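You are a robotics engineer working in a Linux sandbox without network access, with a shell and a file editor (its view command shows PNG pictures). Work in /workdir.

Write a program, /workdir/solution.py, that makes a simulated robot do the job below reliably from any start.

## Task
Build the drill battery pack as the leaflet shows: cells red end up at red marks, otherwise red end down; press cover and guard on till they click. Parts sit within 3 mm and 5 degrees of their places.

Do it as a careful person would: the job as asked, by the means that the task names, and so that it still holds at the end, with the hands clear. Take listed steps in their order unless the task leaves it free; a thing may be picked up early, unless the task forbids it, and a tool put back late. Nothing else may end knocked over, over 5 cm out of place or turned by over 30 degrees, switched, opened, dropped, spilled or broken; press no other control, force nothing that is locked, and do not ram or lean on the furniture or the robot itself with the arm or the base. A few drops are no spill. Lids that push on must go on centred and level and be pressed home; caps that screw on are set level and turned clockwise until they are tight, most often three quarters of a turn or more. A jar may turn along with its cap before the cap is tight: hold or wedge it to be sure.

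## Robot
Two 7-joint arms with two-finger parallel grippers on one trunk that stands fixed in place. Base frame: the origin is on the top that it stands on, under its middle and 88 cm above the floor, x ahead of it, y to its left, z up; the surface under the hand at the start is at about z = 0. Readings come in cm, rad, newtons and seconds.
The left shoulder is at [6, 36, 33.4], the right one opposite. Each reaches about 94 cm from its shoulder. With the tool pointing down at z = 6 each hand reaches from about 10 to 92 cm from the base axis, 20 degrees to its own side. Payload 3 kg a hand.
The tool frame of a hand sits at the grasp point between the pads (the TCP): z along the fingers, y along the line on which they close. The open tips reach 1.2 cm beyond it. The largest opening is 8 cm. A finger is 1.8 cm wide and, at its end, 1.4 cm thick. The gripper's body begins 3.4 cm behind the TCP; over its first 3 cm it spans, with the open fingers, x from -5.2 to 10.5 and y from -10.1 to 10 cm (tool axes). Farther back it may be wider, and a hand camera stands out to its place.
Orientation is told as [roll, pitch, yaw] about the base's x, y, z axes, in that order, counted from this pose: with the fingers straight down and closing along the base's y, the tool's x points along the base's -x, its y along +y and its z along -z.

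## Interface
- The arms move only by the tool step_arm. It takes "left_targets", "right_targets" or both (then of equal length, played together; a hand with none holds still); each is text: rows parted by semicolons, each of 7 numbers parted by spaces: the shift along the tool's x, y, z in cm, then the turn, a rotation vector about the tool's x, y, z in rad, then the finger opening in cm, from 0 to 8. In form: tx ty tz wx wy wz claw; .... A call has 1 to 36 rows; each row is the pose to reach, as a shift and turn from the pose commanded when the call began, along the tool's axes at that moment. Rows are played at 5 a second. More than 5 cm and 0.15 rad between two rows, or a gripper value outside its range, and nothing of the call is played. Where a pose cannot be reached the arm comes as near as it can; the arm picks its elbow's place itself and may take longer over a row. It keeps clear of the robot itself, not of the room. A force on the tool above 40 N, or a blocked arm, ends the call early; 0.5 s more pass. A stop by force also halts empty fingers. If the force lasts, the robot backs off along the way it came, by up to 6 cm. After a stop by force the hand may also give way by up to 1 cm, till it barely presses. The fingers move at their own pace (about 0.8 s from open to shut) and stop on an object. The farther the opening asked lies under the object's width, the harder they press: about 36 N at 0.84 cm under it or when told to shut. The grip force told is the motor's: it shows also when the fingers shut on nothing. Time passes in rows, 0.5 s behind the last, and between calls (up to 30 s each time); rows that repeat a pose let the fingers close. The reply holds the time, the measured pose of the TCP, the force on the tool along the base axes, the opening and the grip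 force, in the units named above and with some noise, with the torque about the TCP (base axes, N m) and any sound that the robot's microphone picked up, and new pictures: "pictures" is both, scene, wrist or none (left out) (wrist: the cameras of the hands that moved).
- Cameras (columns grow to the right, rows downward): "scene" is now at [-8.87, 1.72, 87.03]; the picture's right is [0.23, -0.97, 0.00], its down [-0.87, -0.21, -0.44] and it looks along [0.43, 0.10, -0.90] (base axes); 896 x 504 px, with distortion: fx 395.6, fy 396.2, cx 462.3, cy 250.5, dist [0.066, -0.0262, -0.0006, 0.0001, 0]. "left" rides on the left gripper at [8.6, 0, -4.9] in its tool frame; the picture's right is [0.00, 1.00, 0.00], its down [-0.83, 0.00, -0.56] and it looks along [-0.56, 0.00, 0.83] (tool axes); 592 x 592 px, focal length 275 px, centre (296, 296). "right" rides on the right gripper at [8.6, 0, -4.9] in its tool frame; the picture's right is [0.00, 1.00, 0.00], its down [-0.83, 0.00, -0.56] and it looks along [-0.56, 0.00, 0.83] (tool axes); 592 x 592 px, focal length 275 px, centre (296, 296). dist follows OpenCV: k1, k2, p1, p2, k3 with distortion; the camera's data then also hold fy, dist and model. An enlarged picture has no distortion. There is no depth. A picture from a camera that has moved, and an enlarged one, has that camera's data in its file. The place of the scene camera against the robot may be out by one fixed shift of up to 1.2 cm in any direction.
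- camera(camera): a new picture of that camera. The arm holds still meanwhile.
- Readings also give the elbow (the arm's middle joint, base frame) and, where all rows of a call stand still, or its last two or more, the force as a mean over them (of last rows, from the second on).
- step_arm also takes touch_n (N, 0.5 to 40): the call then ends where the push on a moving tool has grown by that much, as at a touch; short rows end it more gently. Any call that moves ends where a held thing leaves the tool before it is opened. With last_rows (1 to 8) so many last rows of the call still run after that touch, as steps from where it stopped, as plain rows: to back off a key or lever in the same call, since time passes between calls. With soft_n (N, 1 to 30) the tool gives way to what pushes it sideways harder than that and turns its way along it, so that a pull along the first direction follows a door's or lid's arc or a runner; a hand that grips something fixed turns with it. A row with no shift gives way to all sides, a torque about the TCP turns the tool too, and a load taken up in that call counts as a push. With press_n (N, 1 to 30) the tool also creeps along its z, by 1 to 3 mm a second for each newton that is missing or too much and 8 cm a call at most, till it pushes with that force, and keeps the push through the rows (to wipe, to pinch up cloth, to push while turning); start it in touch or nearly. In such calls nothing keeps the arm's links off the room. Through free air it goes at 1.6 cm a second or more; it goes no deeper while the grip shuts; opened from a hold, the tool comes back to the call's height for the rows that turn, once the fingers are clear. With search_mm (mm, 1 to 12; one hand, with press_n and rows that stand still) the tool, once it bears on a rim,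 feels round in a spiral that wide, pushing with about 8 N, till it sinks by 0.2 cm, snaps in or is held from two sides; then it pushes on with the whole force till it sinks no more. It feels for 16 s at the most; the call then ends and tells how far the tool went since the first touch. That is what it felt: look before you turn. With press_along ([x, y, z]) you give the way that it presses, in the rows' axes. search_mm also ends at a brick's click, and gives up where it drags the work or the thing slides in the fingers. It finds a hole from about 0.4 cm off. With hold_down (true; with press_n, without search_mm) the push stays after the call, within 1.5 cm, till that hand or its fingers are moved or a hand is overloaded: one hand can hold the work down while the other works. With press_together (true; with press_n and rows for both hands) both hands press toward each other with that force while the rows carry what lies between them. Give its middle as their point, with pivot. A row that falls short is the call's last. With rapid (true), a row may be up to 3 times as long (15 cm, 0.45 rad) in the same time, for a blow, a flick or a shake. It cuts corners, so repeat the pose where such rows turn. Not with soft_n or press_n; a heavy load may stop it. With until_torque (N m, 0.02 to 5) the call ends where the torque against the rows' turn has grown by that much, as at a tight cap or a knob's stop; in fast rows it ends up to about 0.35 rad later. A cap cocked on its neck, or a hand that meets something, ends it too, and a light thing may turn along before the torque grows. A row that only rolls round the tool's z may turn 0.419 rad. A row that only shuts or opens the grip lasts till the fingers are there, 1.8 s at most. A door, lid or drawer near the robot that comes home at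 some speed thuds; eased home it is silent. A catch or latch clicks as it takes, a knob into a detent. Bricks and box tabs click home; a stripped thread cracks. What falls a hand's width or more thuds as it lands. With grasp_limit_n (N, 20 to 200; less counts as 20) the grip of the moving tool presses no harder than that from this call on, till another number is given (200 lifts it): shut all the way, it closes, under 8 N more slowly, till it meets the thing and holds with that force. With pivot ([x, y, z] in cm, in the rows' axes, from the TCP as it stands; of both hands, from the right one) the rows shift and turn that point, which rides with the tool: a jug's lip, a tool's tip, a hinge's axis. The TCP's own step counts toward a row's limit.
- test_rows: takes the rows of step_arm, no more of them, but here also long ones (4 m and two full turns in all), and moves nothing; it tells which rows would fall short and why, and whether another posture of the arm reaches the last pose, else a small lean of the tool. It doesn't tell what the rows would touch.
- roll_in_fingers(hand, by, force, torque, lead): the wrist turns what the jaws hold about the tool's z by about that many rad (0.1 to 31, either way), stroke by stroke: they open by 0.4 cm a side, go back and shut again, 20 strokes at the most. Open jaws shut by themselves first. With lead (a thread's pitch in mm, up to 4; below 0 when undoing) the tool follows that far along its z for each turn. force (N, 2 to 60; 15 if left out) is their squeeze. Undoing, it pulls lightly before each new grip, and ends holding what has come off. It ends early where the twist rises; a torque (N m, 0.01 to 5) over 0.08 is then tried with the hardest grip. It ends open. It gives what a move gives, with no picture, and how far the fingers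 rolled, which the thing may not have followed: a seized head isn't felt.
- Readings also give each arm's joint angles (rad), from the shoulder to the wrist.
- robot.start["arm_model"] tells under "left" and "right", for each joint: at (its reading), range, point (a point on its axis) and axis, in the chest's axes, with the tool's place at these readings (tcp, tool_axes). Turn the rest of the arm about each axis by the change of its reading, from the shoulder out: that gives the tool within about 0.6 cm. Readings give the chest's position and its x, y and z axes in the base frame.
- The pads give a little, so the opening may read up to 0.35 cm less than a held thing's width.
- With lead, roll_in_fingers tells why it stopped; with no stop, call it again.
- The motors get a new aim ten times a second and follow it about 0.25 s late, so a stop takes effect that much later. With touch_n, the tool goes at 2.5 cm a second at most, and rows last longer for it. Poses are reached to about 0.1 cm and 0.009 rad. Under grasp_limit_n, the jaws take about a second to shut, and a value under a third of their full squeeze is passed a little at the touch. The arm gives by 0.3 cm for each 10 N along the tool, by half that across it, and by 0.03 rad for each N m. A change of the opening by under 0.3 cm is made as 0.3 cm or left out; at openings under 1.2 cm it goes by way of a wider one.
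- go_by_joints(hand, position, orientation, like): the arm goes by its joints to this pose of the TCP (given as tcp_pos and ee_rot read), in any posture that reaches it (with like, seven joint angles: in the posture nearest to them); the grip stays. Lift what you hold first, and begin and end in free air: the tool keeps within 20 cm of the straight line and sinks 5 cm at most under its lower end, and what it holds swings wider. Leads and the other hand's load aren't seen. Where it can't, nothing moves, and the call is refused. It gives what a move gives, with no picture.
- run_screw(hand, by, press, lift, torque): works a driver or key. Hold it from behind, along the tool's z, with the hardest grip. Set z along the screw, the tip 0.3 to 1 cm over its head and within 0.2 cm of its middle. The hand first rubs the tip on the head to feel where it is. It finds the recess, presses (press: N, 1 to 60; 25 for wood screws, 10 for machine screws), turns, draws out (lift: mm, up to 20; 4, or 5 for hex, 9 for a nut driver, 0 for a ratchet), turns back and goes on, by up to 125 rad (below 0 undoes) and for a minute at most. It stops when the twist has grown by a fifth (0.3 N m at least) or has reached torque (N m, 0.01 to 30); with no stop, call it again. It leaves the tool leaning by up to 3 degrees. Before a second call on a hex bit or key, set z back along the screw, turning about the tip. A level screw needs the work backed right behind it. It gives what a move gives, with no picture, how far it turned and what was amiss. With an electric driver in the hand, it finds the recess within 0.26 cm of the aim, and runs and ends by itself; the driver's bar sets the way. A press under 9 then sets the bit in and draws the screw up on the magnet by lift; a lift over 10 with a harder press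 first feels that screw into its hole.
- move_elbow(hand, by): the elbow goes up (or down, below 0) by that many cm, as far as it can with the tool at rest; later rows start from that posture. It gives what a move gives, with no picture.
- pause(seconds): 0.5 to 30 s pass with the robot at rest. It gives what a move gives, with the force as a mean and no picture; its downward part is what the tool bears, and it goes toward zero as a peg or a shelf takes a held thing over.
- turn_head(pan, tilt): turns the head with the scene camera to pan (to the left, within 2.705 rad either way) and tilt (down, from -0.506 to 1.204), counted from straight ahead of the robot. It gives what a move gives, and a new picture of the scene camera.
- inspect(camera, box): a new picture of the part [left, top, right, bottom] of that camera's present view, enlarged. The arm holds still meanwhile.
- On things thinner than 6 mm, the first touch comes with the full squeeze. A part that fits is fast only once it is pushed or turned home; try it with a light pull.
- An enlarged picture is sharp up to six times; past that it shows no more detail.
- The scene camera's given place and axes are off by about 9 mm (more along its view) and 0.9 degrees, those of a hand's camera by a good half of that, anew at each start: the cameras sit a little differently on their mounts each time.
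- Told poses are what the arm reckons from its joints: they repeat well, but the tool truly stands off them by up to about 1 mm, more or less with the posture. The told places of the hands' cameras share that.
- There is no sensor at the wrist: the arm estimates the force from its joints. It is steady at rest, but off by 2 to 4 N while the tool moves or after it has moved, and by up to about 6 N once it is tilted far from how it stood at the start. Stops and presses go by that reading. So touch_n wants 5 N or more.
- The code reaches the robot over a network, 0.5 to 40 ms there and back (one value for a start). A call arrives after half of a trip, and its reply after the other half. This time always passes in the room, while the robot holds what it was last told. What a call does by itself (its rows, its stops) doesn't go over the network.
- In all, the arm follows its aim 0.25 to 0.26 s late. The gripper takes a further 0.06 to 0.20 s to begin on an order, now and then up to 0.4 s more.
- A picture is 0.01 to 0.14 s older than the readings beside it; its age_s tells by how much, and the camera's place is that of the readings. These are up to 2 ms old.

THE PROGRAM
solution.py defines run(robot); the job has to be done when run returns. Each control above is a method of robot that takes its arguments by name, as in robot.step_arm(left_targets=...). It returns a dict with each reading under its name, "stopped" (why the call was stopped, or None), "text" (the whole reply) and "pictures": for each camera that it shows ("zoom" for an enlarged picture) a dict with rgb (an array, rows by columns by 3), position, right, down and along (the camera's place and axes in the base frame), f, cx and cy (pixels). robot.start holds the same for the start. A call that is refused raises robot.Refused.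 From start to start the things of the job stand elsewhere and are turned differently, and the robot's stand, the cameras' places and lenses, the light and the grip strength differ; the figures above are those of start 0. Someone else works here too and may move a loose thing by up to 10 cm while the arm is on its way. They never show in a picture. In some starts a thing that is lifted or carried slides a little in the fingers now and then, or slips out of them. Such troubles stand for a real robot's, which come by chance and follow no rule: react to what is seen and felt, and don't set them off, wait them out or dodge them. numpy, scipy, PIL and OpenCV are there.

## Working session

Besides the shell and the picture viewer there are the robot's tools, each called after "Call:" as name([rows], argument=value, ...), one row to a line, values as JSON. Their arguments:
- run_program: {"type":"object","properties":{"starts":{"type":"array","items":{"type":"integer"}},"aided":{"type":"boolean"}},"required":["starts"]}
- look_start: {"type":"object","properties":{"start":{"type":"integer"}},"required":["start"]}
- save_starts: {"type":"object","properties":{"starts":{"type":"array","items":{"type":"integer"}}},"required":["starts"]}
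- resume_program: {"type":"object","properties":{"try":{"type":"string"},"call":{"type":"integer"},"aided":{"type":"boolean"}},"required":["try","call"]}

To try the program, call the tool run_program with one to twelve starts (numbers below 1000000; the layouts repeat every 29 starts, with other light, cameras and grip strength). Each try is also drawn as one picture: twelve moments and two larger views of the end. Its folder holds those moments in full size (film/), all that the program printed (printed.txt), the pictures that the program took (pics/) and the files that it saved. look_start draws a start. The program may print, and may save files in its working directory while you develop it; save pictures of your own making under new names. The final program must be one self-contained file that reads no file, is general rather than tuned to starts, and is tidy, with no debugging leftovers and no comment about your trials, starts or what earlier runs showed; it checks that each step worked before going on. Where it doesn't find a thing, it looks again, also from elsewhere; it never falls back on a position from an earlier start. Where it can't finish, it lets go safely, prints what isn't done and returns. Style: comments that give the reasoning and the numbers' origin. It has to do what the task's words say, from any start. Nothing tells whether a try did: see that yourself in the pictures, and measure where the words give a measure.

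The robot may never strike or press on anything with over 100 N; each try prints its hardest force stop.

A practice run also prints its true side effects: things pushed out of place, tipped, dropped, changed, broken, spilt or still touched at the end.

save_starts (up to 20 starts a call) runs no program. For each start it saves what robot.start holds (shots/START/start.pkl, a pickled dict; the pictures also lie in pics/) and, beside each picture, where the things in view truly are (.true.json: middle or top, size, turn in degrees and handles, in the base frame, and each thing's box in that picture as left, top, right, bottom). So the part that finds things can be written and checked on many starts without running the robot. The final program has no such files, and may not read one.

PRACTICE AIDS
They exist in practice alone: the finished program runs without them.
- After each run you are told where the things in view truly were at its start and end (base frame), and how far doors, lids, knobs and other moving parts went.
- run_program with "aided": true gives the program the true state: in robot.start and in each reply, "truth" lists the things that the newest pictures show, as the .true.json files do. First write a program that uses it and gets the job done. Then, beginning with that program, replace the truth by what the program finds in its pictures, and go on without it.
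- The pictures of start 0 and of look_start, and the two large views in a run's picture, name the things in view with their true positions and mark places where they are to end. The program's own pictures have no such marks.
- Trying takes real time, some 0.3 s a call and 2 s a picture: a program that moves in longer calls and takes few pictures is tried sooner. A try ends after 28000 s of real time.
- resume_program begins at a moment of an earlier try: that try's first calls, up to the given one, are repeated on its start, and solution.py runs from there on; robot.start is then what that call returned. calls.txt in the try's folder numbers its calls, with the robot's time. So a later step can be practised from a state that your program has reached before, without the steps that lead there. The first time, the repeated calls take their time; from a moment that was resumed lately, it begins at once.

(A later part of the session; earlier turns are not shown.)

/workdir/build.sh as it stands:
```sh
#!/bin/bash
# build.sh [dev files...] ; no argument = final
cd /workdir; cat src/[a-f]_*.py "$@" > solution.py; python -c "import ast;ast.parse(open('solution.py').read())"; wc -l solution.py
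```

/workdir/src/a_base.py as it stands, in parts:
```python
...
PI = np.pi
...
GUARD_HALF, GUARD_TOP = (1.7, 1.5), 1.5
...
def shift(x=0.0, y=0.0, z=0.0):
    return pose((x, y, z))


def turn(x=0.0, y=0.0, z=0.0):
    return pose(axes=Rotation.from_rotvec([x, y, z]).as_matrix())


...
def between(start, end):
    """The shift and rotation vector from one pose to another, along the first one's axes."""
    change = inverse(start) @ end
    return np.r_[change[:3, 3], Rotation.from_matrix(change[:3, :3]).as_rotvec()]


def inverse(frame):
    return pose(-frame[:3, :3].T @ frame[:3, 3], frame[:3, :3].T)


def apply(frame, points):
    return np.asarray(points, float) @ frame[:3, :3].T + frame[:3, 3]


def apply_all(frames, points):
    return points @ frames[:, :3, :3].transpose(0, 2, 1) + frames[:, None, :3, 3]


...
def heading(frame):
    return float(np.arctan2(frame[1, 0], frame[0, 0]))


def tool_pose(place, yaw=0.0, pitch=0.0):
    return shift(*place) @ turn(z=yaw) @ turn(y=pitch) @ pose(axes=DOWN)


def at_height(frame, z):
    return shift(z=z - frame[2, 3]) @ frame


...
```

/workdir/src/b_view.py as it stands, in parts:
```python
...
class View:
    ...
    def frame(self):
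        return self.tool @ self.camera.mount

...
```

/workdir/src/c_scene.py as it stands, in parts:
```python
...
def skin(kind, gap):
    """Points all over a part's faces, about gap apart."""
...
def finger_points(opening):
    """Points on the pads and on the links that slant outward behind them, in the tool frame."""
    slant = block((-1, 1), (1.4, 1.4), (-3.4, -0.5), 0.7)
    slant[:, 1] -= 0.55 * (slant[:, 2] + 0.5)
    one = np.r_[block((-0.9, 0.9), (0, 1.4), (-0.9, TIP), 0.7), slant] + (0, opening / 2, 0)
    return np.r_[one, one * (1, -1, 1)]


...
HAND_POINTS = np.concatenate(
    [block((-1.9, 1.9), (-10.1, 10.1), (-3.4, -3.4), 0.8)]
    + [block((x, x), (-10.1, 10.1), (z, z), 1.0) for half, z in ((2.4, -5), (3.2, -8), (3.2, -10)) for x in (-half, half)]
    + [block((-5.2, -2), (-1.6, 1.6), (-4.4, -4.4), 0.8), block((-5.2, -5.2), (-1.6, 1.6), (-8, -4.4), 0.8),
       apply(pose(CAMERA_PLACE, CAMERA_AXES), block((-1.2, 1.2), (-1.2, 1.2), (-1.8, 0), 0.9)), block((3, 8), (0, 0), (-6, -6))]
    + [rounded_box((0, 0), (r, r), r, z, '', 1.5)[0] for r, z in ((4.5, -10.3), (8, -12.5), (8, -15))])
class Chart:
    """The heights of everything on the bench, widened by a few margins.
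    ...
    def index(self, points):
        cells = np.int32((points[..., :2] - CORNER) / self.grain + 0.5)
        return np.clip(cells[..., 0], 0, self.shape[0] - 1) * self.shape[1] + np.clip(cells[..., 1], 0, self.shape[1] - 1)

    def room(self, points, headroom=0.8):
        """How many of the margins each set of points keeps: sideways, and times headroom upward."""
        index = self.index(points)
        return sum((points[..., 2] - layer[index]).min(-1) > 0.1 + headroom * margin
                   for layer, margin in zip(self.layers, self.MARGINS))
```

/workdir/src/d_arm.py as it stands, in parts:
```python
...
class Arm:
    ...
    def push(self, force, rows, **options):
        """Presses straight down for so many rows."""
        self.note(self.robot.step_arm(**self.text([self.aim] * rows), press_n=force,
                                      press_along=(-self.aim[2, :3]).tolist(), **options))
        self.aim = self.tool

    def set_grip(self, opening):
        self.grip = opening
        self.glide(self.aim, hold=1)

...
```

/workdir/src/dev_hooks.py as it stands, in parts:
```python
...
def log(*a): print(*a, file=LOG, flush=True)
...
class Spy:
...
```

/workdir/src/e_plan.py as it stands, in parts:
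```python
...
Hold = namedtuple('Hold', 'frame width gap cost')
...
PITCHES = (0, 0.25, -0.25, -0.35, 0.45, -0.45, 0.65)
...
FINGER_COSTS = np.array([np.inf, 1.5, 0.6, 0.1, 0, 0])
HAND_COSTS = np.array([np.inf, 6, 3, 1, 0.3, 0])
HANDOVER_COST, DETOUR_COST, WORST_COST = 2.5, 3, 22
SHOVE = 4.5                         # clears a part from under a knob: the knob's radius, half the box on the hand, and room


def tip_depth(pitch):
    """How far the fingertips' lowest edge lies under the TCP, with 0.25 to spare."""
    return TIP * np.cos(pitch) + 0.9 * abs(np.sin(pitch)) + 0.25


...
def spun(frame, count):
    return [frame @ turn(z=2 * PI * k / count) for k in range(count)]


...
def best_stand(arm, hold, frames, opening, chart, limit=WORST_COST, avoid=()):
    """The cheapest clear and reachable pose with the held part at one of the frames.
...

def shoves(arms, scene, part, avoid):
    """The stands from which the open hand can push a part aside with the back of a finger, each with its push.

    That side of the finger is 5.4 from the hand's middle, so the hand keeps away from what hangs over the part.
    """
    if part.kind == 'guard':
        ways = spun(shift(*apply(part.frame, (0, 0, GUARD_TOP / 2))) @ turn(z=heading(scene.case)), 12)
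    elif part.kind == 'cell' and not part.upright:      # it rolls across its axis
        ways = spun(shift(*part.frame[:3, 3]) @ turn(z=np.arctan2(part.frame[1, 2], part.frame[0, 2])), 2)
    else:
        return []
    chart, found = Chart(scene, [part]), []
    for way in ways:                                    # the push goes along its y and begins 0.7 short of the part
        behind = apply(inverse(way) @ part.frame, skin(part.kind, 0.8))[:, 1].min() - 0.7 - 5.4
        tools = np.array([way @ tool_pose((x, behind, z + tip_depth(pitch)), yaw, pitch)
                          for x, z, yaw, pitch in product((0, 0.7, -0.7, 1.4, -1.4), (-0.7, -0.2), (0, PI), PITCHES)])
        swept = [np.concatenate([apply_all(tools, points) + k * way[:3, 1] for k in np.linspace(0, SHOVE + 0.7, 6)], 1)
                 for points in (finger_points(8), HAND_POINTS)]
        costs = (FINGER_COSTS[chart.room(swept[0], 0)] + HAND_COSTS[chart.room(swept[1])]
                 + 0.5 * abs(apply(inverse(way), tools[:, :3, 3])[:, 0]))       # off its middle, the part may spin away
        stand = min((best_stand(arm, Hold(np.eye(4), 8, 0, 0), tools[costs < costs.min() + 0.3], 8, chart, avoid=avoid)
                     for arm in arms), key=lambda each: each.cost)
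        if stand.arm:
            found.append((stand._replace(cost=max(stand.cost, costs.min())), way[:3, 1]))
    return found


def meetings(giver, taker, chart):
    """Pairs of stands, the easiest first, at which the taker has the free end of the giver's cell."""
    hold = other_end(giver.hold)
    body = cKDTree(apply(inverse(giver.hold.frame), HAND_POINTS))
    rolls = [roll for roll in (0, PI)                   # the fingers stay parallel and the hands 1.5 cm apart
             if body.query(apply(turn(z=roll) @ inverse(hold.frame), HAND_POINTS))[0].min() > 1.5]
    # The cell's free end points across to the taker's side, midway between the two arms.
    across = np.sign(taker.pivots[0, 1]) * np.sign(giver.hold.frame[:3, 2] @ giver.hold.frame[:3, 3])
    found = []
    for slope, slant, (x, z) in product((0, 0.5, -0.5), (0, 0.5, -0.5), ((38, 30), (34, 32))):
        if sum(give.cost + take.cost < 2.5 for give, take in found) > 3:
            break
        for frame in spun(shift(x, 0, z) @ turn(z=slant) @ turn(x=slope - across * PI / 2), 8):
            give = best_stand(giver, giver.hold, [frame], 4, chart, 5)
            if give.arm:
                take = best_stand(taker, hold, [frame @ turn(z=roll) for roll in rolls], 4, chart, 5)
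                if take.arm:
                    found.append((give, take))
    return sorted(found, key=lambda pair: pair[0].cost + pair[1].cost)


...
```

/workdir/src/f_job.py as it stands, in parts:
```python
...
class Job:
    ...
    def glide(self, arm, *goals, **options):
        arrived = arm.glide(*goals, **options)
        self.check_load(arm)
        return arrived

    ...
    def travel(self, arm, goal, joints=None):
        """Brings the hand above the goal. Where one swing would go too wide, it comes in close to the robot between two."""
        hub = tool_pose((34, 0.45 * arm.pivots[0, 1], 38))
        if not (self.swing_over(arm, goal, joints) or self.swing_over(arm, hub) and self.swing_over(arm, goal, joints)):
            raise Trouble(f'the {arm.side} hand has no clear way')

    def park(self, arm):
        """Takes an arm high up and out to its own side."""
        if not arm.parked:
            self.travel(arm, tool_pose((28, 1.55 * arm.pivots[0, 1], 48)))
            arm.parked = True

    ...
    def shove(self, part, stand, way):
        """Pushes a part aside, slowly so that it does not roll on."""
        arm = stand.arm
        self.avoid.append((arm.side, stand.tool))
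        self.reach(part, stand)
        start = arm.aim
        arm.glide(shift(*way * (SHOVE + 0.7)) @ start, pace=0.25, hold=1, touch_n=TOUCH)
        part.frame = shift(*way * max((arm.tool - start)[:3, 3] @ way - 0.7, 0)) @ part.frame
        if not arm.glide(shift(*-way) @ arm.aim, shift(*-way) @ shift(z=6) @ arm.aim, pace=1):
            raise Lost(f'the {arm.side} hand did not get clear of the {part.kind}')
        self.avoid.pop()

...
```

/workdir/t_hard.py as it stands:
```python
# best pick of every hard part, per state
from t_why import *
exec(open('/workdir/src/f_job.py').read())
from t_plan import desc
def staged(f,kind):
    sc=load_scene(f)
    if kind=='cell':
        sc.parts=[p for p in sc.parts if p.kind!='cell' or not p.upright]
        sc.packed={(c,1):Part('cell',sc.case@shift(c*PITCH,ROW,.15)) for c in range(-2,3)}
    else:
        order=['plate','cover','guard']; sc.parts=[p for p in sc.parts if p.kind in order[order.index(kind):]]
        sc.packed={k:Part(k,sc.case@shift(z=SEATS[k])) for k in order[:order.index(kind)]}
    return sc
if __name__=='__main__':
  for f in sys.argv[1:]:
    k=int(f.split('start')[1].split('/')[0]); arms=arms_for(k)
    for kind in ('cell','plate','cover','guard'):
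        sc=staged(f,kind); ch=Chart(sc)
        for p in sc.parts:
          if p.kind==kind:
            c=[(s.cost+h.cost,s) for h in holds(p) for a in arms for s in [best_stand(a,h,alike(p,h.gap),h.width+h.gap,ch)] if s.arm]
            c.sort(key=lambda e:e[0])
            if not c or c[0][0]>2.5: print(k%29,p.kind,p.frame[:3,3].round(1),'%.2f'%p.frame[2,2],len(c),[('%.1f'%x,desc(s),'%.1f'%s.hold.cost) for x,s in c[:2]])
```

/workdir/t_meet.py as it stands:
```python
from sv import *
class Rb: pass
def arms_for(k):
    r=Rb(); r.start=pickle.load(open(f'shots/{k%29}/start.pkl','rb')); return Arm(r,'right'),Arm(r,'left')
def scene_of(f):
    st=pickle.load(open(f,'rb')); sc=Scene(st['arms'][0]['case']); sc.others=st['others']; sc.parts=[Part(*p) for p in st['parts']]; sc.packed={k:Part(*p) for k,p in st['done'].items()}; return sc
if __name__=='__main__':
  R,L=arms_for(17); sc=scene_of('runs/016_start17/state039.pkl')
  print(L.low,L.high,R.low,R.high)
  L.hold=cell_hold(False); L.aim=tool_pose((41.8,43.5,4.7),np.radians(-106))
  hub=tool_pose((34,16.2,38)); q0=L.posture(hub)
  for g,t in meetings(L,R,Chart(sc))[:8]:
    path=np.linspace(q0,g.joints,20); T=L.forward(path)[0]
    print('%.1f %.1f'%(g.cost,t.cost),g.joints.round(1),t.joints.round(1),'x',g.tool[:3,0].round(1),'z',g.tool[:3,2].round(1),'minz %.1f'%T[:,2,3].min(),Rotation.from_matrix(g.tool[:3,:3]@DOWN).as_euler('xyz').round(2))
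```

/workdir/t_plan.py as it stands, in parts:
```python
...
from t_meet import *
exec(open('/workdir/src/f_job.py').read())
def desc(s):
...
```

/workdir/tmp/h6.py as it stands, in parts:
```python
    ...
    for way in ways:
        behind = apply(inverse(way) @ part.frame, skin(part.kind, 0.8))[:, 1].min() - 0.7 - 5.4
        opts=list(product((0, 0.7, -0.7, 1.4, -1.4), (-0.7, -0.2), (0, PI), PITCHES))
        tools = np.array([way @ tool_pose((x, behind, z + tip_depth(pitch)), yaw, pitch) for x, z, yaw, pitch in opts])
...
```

```bash
cd /workdir && python - <<'E'
s=open('src/e_plan.py').read()
a=s.index('def shoves'); b=s.index('def meetings')
s=s[:a]+'''def shoves(arms, scene, part, avoid):
    """The stands from which one finger of the open hand can push a part aside, each with the way of its push.

    The hand is then off to one side and higher than in a grip, so it keeps clear of what hangs over the part.
    """
    if part.kind == 'guard':
        ways = spun(shift(*apply(part.frame, (0, 0, GUARD_TOP / 2))) @ turn(z=heading(scene.case)), 12)
    elif part.kind == 'cell' and not part.upright:      # it rolls across its axis
        ways = spun(shift(*part.frame[:3, 3]) @ turn(z=np.arctan2(part.frame[1, 2], part.frame[0, 2])), 2)
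    else:
        return []
    chart, found = Chart(scene, [part]), []
    for way in ways:                                    # the push goes along its y
        start = apply(inverse(way) @ part.frame, skin(part.kind, 0.8))[:, 1].min() - RUN_UP
        # A finger's face is 4 from the hand's middle and its back 5.4. It does best low down and at the part's middle.
        options = list(product((0, 0.7, -0.7, 1.4, -1.4), (start + 4, start - 5.4), (-0.7, -0.2, 0.1), (0, PI), PITCHES))
        tools = np.array([way @ tool_pose((x, y, z + tip_depth(pitch)), yaw, pitch) for x, y, z, yaw, pitch in options])
        swept = [np.concatenate([apply_all(tools, points) + k * way[:3, 1] for k in np.linspace(0, RUN_UP + SHOVE, 6)], 1)
                 for points in (finger_points(8), HAND_POINTS)]
        costs = (FINGER_COSTS[chart.room(swept[0], 0)] + HAND_COSTS[chart.room(swept[1])]
                 + [0.5 * abs(x) + z + 0.7 for x, _, z, _, _ in options])
        stand = min((best_stand(arm, Hold(np.eye(4), 8, 0, 0), tools[costs < costs.min() + 0.2], 8, chart, avoid=avoid)
                     for arm in arms), key=lambda each: each.cost)
        if stand.arm:
            found.append((stand._replace(cost=max(stand.cost, costs.min())), way[:3, 1]))
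    return found


'''+s[b:]
s=s.replace("= 2.5, 3, 22","= 2.5, 3, 30")
s=s.replace('''SHOVE = 4.5                         # clears a part from under a knob: the knob's radius, half the box on the hand, and room
''','''# A shove begins this far short of a part, and moves it by enough for the box on the hand to pass a knob above it.
RUN_UP, SHOVE = 0.6, 4.5
''')
open('src/e_plan.py','w').write(s)
s=open('src/f_job.py').read()
s=s.replace("(SHOVE + 0.7)","(RUN_UP + SHOVE)").replace("@ way - 0.7, 0)","@ way - RUN_UP, 0)")
open('src/f_job.py','w').write(s)
E
(python t_plan.py 2 55 32  > tmp/p1.txt 2>&1 &) ; python t_plan.py 49 51 52 > tmp/p2.txt 2>&1; sleep 10; cat tmp/p1.txt tmp/p2.txt
```

```text
2 13s
   6.3 cell (29,45) R c0.9 tilt0.45 yaw-122 -> R c4.6 tilt0.45 yaw-90 [1s]
   9.7 cell (47,46 lying) L c1.0 tilt0.25 yaw23 gap2.6 -> R c0.2 tilt0.00 yaw135 meet 8 1.2 [3s]
     aside at [24.7 30.7  3. ]
   FAIL (2, -1) no hand can take the cell
   6.5 guard (24,41) R c4.1 tilt0.65 yaw-72 -> R c0.7 tilt0.65 yaw90 [4s]
26 8s
   6.8 cell (32,45) R c0.8 tilt0.45 yaw-121 -> L c2.7 tilt0.00 yaw90 meet 18 1.8 [0s]
   FAIL (2, -1) no hand can take the cell
3 13s
   4.4 cell (32,45) R c0.8 tilt0.45 yaw-119 -> R c2.8 tilt0.45 yaw-90 [1s]
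   13.0 guard (44,14 lying) R c3.3 tilt0.45 yaw3 gap2.6 -> R c0.5 tilt0.45 yaw90 [6s]
     aside at [36.3 -6.2  0.9]
20 29s
   SHOVE cell [46.3 40.8  1.1] by [ 0.02 -1.    0.  ] L c0.2 tilt0.25 yaw1 gap0.0 tcp [46.3 38.5  2.1] [4s]
   7.2 cell (46,36 lying) L c1.1 tilt0.00 yaw158 gap2.6 -> R c0.7 tilt0.00 yaw-90 meet 5 0.7 [0s]
   SHOVE guard [44.2 14.9  0.7] by [-0.  1.  0.] L c7.5 tilt0.45 yaw0 gap0.0 tcp [44.5  7.1  2.4] [7s]
   12.1 guard (44,19 lying) R c3.4 tilt0.45 yaw-22 gap2.6 -> R c0.6 tilt0.45 yaw-90 [13s]
     aside at [36.3 -6.2  0.9]
22 16s
   14.0 guard (43,9) L c3.8 tilt0.65 yaw-154 gap2.6 -> L c0.0 tilt0.65 yaw-90 [11s]
     aside at [27.6 -9.2  0.9]
23 34s
   6.8 cell (44,21) L c1.9 tilt0.45 yaw105 -> R c1.6 tilt0.00 yaw-90 meet 16 1.7 [0s]
   5.3 cell (30,49) L c1.0 tilt0.65 yaw-15 -> L c2.5 tilt0.65 yaw-90 [0s]
   SHOVE guard [41.2 13.9  0.9] by [-0.  1.  0.] R c3.8 tilt0.45 yaw-180 gap0.0 tcp [40.5 15.4  3.2] [15s]
   SHOVE guard [41.2 18.4  0.9] by [0.5  0.87 0.  ] R c0.6 tilt0.35 yaw-30 gap0.0 tcp [42.  19.8  2.7] [14s]
   4.5 guard (43,22) R c2.7 tilt0.45 yaw110 -> R c0.9 tilt0.45 yaw-90 [2s]
```

```bash
cd /workdir && sed -i 's/opts=list(product((0, 0.7, -0.7, 1.4, -1.4), (-0.7, -0.2), (0, PI), PITCHES))/opts=list(product((0, 0.7, -0.7, 1.4, -1.4,1.8,-1.8), (-0.7, -0.2,.1), (0, PI), PITCHES))/; s/.min() - 0.7 - 5.4/.min() - 0.6 + 4/; s/,(49,.guard.,(45,15)),(32,.guard.,(45,15))//' tmp/h6.py && python tmp/h6.py
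```

```text
2 []
   [0. 1. 0.] [-1.8   0.1   0.   -0.45] [44.3 17.2  2.9] h0.39 [-5.2 -1.6 -4.4] [47.  15.6  9.1] f1.44 [44.1 21.2  1.4]
   [0. 1. 0.] [-1.8  -0.2   0.   -0.45] [44.3 17.2  2.6] h0.09 [-5.2 -1.6 -4.4] [47.  15.6  8.8] f1.14 [44.1 21.2  1.1]
   [0. 1. 0.] [-1.8   0.1   0.   -0.35] [44.3 17.2  2.9] h-0.23 [-4.4 -1.6 -4.4] [46.8 15.6  8.5] f1.44 [43.9 21.2  1.4]
   [0. 1. 0.] [-1.8  -0.7   0.   -0.45] [44.3 17.2  2.1] h-0.41 [-5.2 -1.6 -4.4] [47.  15.6  8.3] f0.64 [44.1 21.2  0.6]
   [-0. -1.  0.] [ 1.8   0.1   3.14 -0.35] [44.1 12.6  2.9] h-0.47 [ 1.9 -9.3 -3.4] [40.7 -0.7  5.4] f1.03 [43.2  3.1  1.9]
   [-0. -1.  0.] [ 1.8   0.1   3.14 -0.45] [44.1 12.6  2.9] h-0.74 [ 1.9 -9.3 -3.4] [40.5 -0.7  5.1] f1.44 [43.9 16.6  1.4]
   [-0. -1.  0.] [ 1.8  -0.2   3.14 -0.35] [44.1 12.6  2.6] h-0.77 [ 1.9 -9.3 -3.4] [40.7 -0.7  5.1] f0.73 [43.2  3.1  1.6]
   [-0. -1.  0.] [ 1.8  -0.2   3.14 -0.45] [44.1 12.6  2.6] h-1.04 [ 1.9 -9.3 -3.4] [40.5 -0.7  4.8] f1.14 [43.9 16.6  1.1]
26 []
   [-0.1  1.   0. ] [-1.4   0.1   0.   -0.45] [43.8 17.5  2.9] h0.17 [10.6 -1.2 -5.7] [31.8 15.5  3.4] f0.54 [43.1 24.2  1.4]
   [-0.1  1.   0. ] [-1.8   0.1   0.   -0.35] [43.4 17.4  2.9] h0.05 [-5.2 -1.6 -4.4] [46.8 16.   8.8] f0.54 [42.7 21.4  1.4]
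   [-0.1  1.   0. ] [-1.4  -0.2   0.   -0.45] [43.8 17.5  2.6] h-0.13 [10.6 -1.2 -5.7] [31.8 15.5  3.1] f0.24 [43.1 24.2  1.1]
   [-0.1  1.   0. ] [-1.4   0.1   0.   -0.35] [43.8 17.5  2.9] h-0.23 [-4.4 -1.6 -4.4] [46.5 16.   8.5] f0.54 [43.1 22.1  1.4]
   [ 0.1 -1.   0. ] [ 1.8   0.1   3.14 -0.35] [43.6 12.8  2.9] h0.77 [-4.4  1.6 -4.4] [46.2 14.6  8.5] f0.54 [43.  16.8  1.4]
   [ 0.1 -1.   0. ] [ 1.8  -0.2   3.14 -0.35] [43.6 12.8  2.6] h0.47 [-4.4  1.6 -4.4] [46.2 14.6  8.2] f0.24 [43.  16.8  1.1]
   [ 0.1 -1.   0. ] [ 1.8   0.1   3.14 -0.45] [43.6 12.8  2.9] h0.17 [10.6 -1.2 -5.7] [31.7 10.9  3.4] f0.54 [43.1 17.5  1.4]
   [ 0.1 -1.   0. ] [ 1.4   0.1   3.14 -0.45] [44.  12.9  2.9] h0.17 [10.6 -1.2 -5.7] [32.1 11.   3.4] f1.44 [43.5 16.8  1.4]
```

```bash
cd /workdir && cat src/dev_sv2.py && cat > src/dev_x4.py <<'E'

def run(robot):
    job = Job(Spy(robot)); L, R = job.left, job.right
    R.glide(shift(x=-19) @ R.aim, pace=4); L.glide(shift(x=-5) @ L.aim, pace=4); job.park(R)
    job.travel(L, tool_pose((44, 33, 14)))
    def cell(tag):
        r = robot.camera(camera='left')
        t = [t for t in r['truth'] if t['name'] == 'pack cell' and 60 < t['tilt'] < 120][0]
        yaw = np.radians(t['yaw'] - 90); yaw = (yaw + PI / 2) % PI - PI / 2
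        log(tag, t['centre'], 'yaw %.0f tilt %.0f' % (np.degrees(yaw), t['tilt']), 'open %.2f' % L.opening)
        return shift(*t['centre']) @ turn(z=yaw)
    def go(tool, opening):
        L.grip = opening
        L.glide(at_height(L.aim, 10), at_height(tool, 10), pace=3); L.glide(shift(z=2) @ tool, tool, pace=1.5, hold=1)
    def up(): L.glide(at_height(L.aim, 10), pace=2, hold=3)
    w = cell('start')
    for x, z, side, face in ((-1.8, 0.1, -1, 'in'), (-1.4, -0.7, 1, 'in'), (-1.4, -0.7, -1, 'out'), (-1.8, -0.2, 1, 'out')):
        y = side * ((-1.7 + 4) if face == 'in' else (-1.7 - 5.4))
        tool = w @ tool_pose((x, y, z + tip_depth(.42)), 0, -0.42); go(tool, 8)
        L.glide(shift(*(side * 5.1 * w[:3, 1])) @ tool, pace=0.25, hold=1, touch_n=8); cell('  pushed')
        L.glide(shift(*(-side * w[:3, 1])) @ L.aim); up(); w = cell('shove %s' % ((x, z, side, face),))
    for x, y, yaw, opening in ((-1.55, 2.3, 0, 8), (-2.0, -2.3, 0, 8), (-1.3, 0, 0.4, 4.8), (-1.3, 0, -0.2, 4.8)):
        tool = w @ turn(z=yaw) @ tool_pose((x, y, 0.9), 0, -0.38); go(tool, opening)
        L.set_grip(0); c = cell('  shut'); log('   in hand', between(w @ turn(z=yaw) @ shift(y=y), c))
        L.glide(shift(z=3) @ L.aim, pace=1, hold=3); cell('  lifted'); L.glide(shift(z=-3) @ L.aim, pace=1, hold=1)
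        L.set_grip(4); up(); w = cell('grip %s' % ((x, y, yaw),))
E
./build.sh src/dev_hooks.py src/dev_x4.py
```

```text
def run(robot):
    try:
        job = Job(Spy(robot)); job.survey(); dump(job); log('END cpu %.0f' % time.process_time())
    except Exception: log(traceback.format_exc()); raise
1725 solution.py
```

Call:
run_program(starts=[18], aided=true)

```text
start 18: the program ran to its end; ended at 87 s after 73 calls; force stops 1, the hardest at 40 N; side effects: none; picture: runs/023_start18/film.png
truly, at the start (base frame, cm): pack cell middle [28.6, 39.7, 3.1], turned -148.0 degrees; pack cell middle [32.3, 34.6, 3.1], turned 90.0 degrees; pack cell middle [28.6, 27.8, 3.1], turned -17.0 degrees; pack cell middle [32.3, 24.2, 3.1], turned -90.0 degrees; pack cell middle [32.3, 19.0, 3.1], turned 90.0 degrees; pack cell middle [41.9, 40.1, 3.1], turned 170.0 degrees; pack cell middle [46.5, 32.8, 1.1], turned 90.0 degrees; pack cell middle [38.5, 29.4, 3.1], turned 90.0 degrees; pack cell middle [38.5, 24.2, 3.1], turned 90.0 degrees; pack cell middle [40.6, 11.3, 3.1], turned 42.0 degrees; link plate middle [24.2, -12.8, 3.2], turned 54.0 degrees; pack cover middle [37.4, -14.2, 4.5], turned -90.0 degrees; contact guard middle [22.4, 32.2, 1.7], turned -159.0 degrees; tire inflator air chuck middle [54.0, -3.0, 14.3], turned -90.0 degrees; tire inflator middle [53.8, 5.0, 8.2], turned -90.0 degrees; tire inflator start button middle [47.9, 5.0, 4.8], slid to -0.0 (shut 0.0, open 0.4)
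truly, at the end (base frame, cm): pack cell middle [28.6, 39.7, 3.1], turned -148.0 degrees; pack cell middle [32.3, 34.6, 3.1], turned 91.0 degrees; pack cell middle [28.6, 27.8, 3.1], turned -17.0 degrees; pack cell middle [32.3, 24.2, 3.1], turned -86.0 degrees; pack cell middle [32.3, 19.0, 3.1], turned 90.0 degrees; pack cell middle [41.9, 40.1, 3.1], turned 170.0 degrees; pack cell middle [48.0, 31.8, 1.1], turned 77.0 degrees; pack cell middle [38.5, 29.4, 3.1], turned 90.0 degrees; pack cell middle [38.5, 24.2, 3.1], turned 90.0 degrees; pack cell middle [40.6, 11.3, 3.1], turned 42.0 degrees; link plate middle [24.2, -12.8, 3.2], turned 54.0 degrees; pack cover middle [37.4, -14.2, 4.5], turned -90.0 degrees; contact guard middle [22.4, 32.2, 1.7], turned -159.0 degrees; tennis ball middle [65.0, 32.0, 11.2], turned 140.0 degrees; ball pressurizer middle [65.0, 34.0, 10.9], turned 90.0 degrees; tennis ball middle [65.0, 32.0, 4.5], turned 90.0 degrees
truly, parts that move: tire inflator start button slides from 0 (shut) to 4 (open) mm: -0 at the start, -0 to -0 on the way, -0 at the end; arbor press lever turns from 0 (shut) to 110 (open) degrees: -0 at the start, -0 to -0 on the way, -0 at the end; hydraulic press ram slides from 0 (shut) to 70 (open) mm: 0 at the start, 0 to 0 on the way, 0 at the end; tire inflator pressure dial turns from 0 (shut) to 120 (open) degrees: 0 at the start, 0 to 0 on the way, 0 at the end
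```

```bash
cd /workdir && grep -v '^  #' runs/023_start18/log.txt | head -100; cat src/dev_x4.py
```

```text
start [46.5, 32.8, 1.1] yaw 0 tilt 90 open 8.00
  pushed [46.6, 32.1, 1.1] yaw 1 tilt 90 open 8.00
shove (-1.8, 0.1, -1, 'in') [46.6, 31.6, 1.1] yaw 1 tilt 90 open 8.00
  pushed [46.6, 31.6, 1.1] yaw 1 tilt 90 open 8.00
shove (-1.4, -0.7, 1, 'in') [46.6, 31.6, 1.1] yaw 1 tilt 90 open 8.00
  pushed [46.6, 31.6, 1.1] yaw 1 tilt 90 open 8.00
shove (-1.4, -0.7, -1, 'out') [46.6, 31.6, 1.1] yaw 1 tilt 90 open 8.00
  pushed [46.8, 32.1, 1.1] yaw -4 tilt 90 open 8.00
shove (-1.8, -0.2, 1, 'out') [46.8, 32.0, 1.1] yaw -4 tilt 90 open 8.00
  shut [47.5, 33.6, 1.1] yaw -23 tilt 90 open 0.00
   in hand [ 0.587 -0.655  0.     0.     0.    -0.332]
  lifted [47.6, 33.7, 1.1] yaw -23 tilt 90 open 0.00
grip (-1.55, 2.3, 0) [47.9, 34.3, 1.1] yaw -22 tilt 90 open 4.00
  shut [47.5, 32.0, 1.1] yaw -21 tilt 90 open 2.11
   in hand [0.491 0.018 0.    0.    0.    0.017]
  lifted [47.5, 32.4, 1.1] yaw -22 tilt 90 open 0.00
grip (-2.0, -2.3, 0) [47.6, 32.7, 1.1] yaw -24 tilt 90 open 4.00
  shut [48.1, 32.6, 1.1] yaw -1 tilt 90 open 2.11
   in hand [ 0.502 -0.091  0.     0.     0.     0.001]
  lifted [48.0, 32.6, 4.1] yaw -1 tilt 90 open 2.11
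grip (-1.3, 0, 0.4) [48.1, 32.0, 1.1] yaw -1 tilt 90 open 4.01
  shut [48.0, 31.9, 1.1] yaw -14 tilt 90 open 2.13
   in hand [-0.076 -0.119  0.     0.     0.    -0.027]
  lifted [48.0, 31.9, 4.0] yaw -13 tilt 90 open 2.13
grip (-1.3, 0, -0.2) [48.0, 31.8, 1.1] yaw -13 tilt 90 open 4.03

def run(robot):
    job = Job(Spy(robot)); L, R = job.left, job.right
    R.glide(shift(x=-19) @ R.aim, pace=4); L.glide(shift(x=-5) @ L.aim, pace=4); job.park(R)
    job.travel(L, tool_pose((44, 33, 14)))
    def cell(tag):
        r = robot.camera(camera='left')
        t = [t for t in r['truth'] if t['name'] == 'pack cell' and 60 < t['tilt'] < 120][0]
        yaw = np.radians(t['yaw'] - 90); yaw = (yaw + PI / 2) % PI - PI / 2
        log(tag, t['centre'], 'yaw %.0f tilt %.0f' % (np.degrees(yaw), t['tilt']), 'open %.2f' % L.opening)
        return shift(*t['centre']) @ turn(z=yaw)
    def go(tool, opening):
        L.grip = opening
        L.glide(at_height(L.aim, 10), at_height(tool, 10), pace=3); L.glide(shift(z=2) @ tool, tool, pace=1.5, hold=1)
    def up(): L.glide(at_height(L.aim, 10), pace=2, hold=3)
    w = cell('start')
    for x, z, side, face in ((-1.8, 0.1, -1, 'in'), (-1.4, -0.7, 1, 'in'), (-1.4, -0.7, -1, 'out'), (-1.8, -0.2, 1, 'out')):
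        y = side * ((-1.7 + 4) if face == 'in' else (-1.7 - 5.4))
        tool = w @ tool_pose((x, y, z + tip_depth(.42)), 0, -0.42); go(tool, 8)
        L.glide(shift(*(side * 5.1 * w[:3, 1])) @ tool, pace=0.25, hold=1, touch_n=8); cell('  pushed')
        L.glide(shift(*(-side * w[:3, 1])) @ L.aim); up(); w = cell('shove %s' % ((x, z, side, face),))
    for x, y, yaw, opening in ((-1.55, 2.3, 0, 8), (-2.0, -2.3, 0, 8), (-1.3, 0, 0.4, 4.8), (-1.3, 0, -0.2, 4.8)):
        tool = w @ turn(z=yaw) @ tool_pose((x, y, 0.9), 0, -0.38); go(tool, opening)
        L.set_grip(0); c = cell('  shut'); log('   in hand', between(w @ turn(z=yaw) @ shift(y=y), c))
        L.glide(shift(z=3) @ L.aim, pace=1, hold=3); cell('  lifted'); L.glide(shift(z=-3) @ L.aim, pace=1, hold=1)
        L.set_grip(4); up(); w = cell('grip %s' % ((x, y, yaw),))
```

```bash
cd /workdir && wc -l src/*.py && cat build.sh && cat src/dev_hooks.py
```

```text
   123 src/a_base.py
   341 src/b_view.py
   247 src/c_scene.py
   188 src/d_arm.py
    21 src/dev_common.py
    85 src/dev_hooks.py
    33 src/dev_survey.py
     5 src/dev_sv2.py
    44 src/dev_x1.py
    68 src/dev_x2.py
    31 src/dev_x3.py
    26 src/dev_x4.py
   223 src/e_plan.py
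   492 src/f_job.py
  1927 total
#!/bin/bash
# build.sh [dev files...] ; no argument = final
cd /workdir; cat src/[a-f]_*.py "$@" > solution.py; python -c "import ast;ast.parse(open('solution.py').read())"; wc -l solution.py


# ======== dev hooks
import pickle, time, traceback
np.set_printoptions(precision=3, suppress=True, linewidth=200)
LOG = open('log.txt', 'w')
def log(*a): print(*a, file=LOG, flush=True)
def pk(v): return (dict(rgb=v.raw, f=v.focal, cx=v.centre[0]+.5, cy=v.centre[1]+.5), v.tool, v.opening, v.camera.mount, v.camera.balance)
class Spy:
    def __init__(s, r): s.r, s.n, s.t, s.pics = r, 0, 0, 0
    def __getattr__(s, name):
        a = getattr(s.r, name)
        if name in ('start', 'Refused'): return a
        def f(**k):
            s.n += 1
            try: r = a(**k)
            except s.r.Refused as e:
                s.n -= 1; log('  %s REFUSED %s' % (name, str(e)[:100]), k.get('hand'), np.round(k.get('position', 0), 1), np.round(k.get('orientation', 0), 2), np.round(k.get('like', 0), 1)); raise
            s.t = r.get('time', s.t)
            odd = [l for l in r['text'].split('\n') if not l.startswith(('left_', 'right_', 'time', 'chest', 'head', 'truth', 'left joints allow', 'right joints allow', 'hardest', 'stops so far', 'every row'))]
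            if name in ('step_arm', 'go_by_joints'):
                h = k.get('hand') or ('left' if 'left_targets' in k else 'right')
                log('  #%d %.1f %s %s' % (s.n, s.t, name[:4], h[0]), np.round(r[h+'_tcp_pos'], 2), 'o%.2f' % r[h+'_opening'], 'F', r[h+'_contact_force'], 'q', np.round(r[h+'_joint angles'], 1), {x: y for x, y in k.items() if x.endswith(('_n', '_mm'))} or '', ' | '.join(odd)[:700 if 'press_n' in k else 200])
            elif name == 'test_rows' and odd: log('  #%d' % s.n, name, ' | '.join(odd)[:200])
            elif name != 'test_rows': log('  #%d %s' % (s.n, name))
            return r
        return f
def wrap(cls, name, before=None, after=None):
    old = getattr(cls, name)
    def f(s, *a, **k):
        if before: before(s, *a)
        r = old(s, *a, **k)
        if after: after(s, r, *a)
        return r
    setattr(cls, name, f)
def d_stand(s): return '%s c%.1f tilt%.2f yaw%.0f' % (s.arm.side[0], s.cost, np.arccos(np.clip(-s.tool[2, 2], -1, 1)), np.degrees(np.arctan2(-s.tool[1, 0], -s.tool[0, 0])))
def dump(job):
    st = dict(arms=[dict(mount=a.camera.mount, balance=a.camera.balance, case=a.case, parked=a.parked) for a in job.arms], red_up=job.red_up, hues=job.scene.hues, others=job.scene.others,
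              parts=[(p.kind, p.frame) for p in job.scene.parts], done={k: (p.kind, p.frame) for k, p in job.scene.packed.items()}, free=np.packbits(job.scene.free))
    pickle.dump(st, open('state%03d.pkl' % job.robot.n, 'wb'))
wrap(Job, 'do', lambda s, step: (log('STEP', step, 'after call', s.robot.n, 'cpu %.0f' % time.process_time()), dump(s) if step in ((-2, 1), 'plate', 'cover', 'guard') else 0))
wrap(Job, 'fetch', lambda s, part, pick, place: log(' route', part.kind, part.frame[:3, 3], part.frame[:3, 2].round(2), d_stand(pick), '->', d_stand(place)))
wrap(Job, 'find_parts', lambda s, views, known: pickle.dump([pk(v) for v in views], open('views%03d.pkl' % s.robot.n, 'wb')), lambda s, r, views, known: log(' found', r, [(p.kind[:2], *p.frame[:2, 3].round(1).tolist(), round(float(p.frame[2, 2]), 2)) for p in s.scene.parts]))
wrap(Job, 'calibrate', None, lambda s, r, arm: log(' cal', arm.side, arm.case[:3, 3], heading(arm.case), between(pose(CAMERA_PLACE, CAMERA_AXES), arm.camera.mount)))
wrap(Scene, 'refit', None, lambda s, r, view, part: log('  refit %.2f' % r[1], r[0][:3, 3]-part.frame[:3, 3], between(part.frame, r[0])[3:]))
_fit = fit_part
LAST = {}
def fit_part(views, kind, *a, **k):
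    r = _fit(views, kind, *a, **k); LAST['share'] = max(LAST.get('share', 0), r[1]); LAST['n'] = LAST.get('n', 0)+1; LAST['view'] = views[-1]; return r
def _held_before(s, viewer, holder): LAST.update(hold=holder.hold.frame, share=0, n=0)
def _held(s, r, viewer, holder):
    log('  held %.2f (%d)' % (LAST['share'], LAST['n']), holder.hold.frame[:3, 3]-LAST['hold'][:3, 3], Rotation.from_matrix(holder.hold.frame[:3, :3]@LAST['hold'][:3, :3].T).as_rotvec())
    if holder.load.kind != 'cell' or LAST['share'] < .75: pickle.dump((pk(LAST['view']), holder.load.kind, holder.tool@holder.hold.frame), open('held%03d.pkl' % s.robot.n, 'wb'))
wrap(Job, 'find_held', _held_before, _held)
wrap(Job, 'lower', None, lambda s, r, arm, tool: log('  lowered %.2f' % r, between(tool, arm.tool)))
wrap(Arm, 'push', None, lambda s, r, *a: log('  pushed', r, 'part z %.2f' % ((s.tool@s.hold.frame)[2, 3]-s.case[2, 3]), s.reply[s.side+'_torque']))
_shown = shown
def _cc(s):
    def shown2(*a):
        r = _shown(*a); LAST['cc'].append(round(float(r), 2)); return r
    LAST['cc'] = []; globals()['shown'] = shown2
def _cc2(s, r): globals()['shown'] = _shown; log('  cells', LAST['cc'], len(r))
wrap(Job, 'check_cells', _cc, _cc2)
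_init = Trouble.__init__
def _tr(s, *a): log(' TROUBLE', *a); Exception.__init__(s, *a)
Trouble.__init__ = _tr
STATE = None
def restore(job, st):
    for a, e in zip(job.arms, st['arms']): a.camera.mount, a.camera.balance, a.case, a.parked = e['mount'], e['balance'], e['case'], e['parked']
    sc = job.scene = Scene(job.right.case); job.red_up = st['red_up']; sc.hues, sc.others = st['hues'], st['others']
    sc.free = np.unpackbits(st['free'])[:sc.free.size].reshape(sc.free.shape).astype(bool)
    sc.parts = [Part(*p) for p in st['parts']]; sc.packed = {k: Part(*p) for k, p in st['done'].items()}
_run = run
def run(robot):
    try: _run(Spy(robot))
    except Exception: log(traceback.format_exc()); raise
    log('END cpu %.0f' % time.process_time())

def resumed(robot, start, state):
    full = pickle.load(open('/workdir/shots/%d/start.pkl' % (start % 29), 'rb'))
    log('start keys', [k for k in full if k not in robot.start], list(robot.start['pictures']))
    for k in full: robot.start.setdefault(k, full[k])
    robot.start['pictures'] = full['pictures']
    job = Job(Spy(robot)); restore(job, pickle.load(open('/workdir/runs/' + state, 'rb')))
    return job
```

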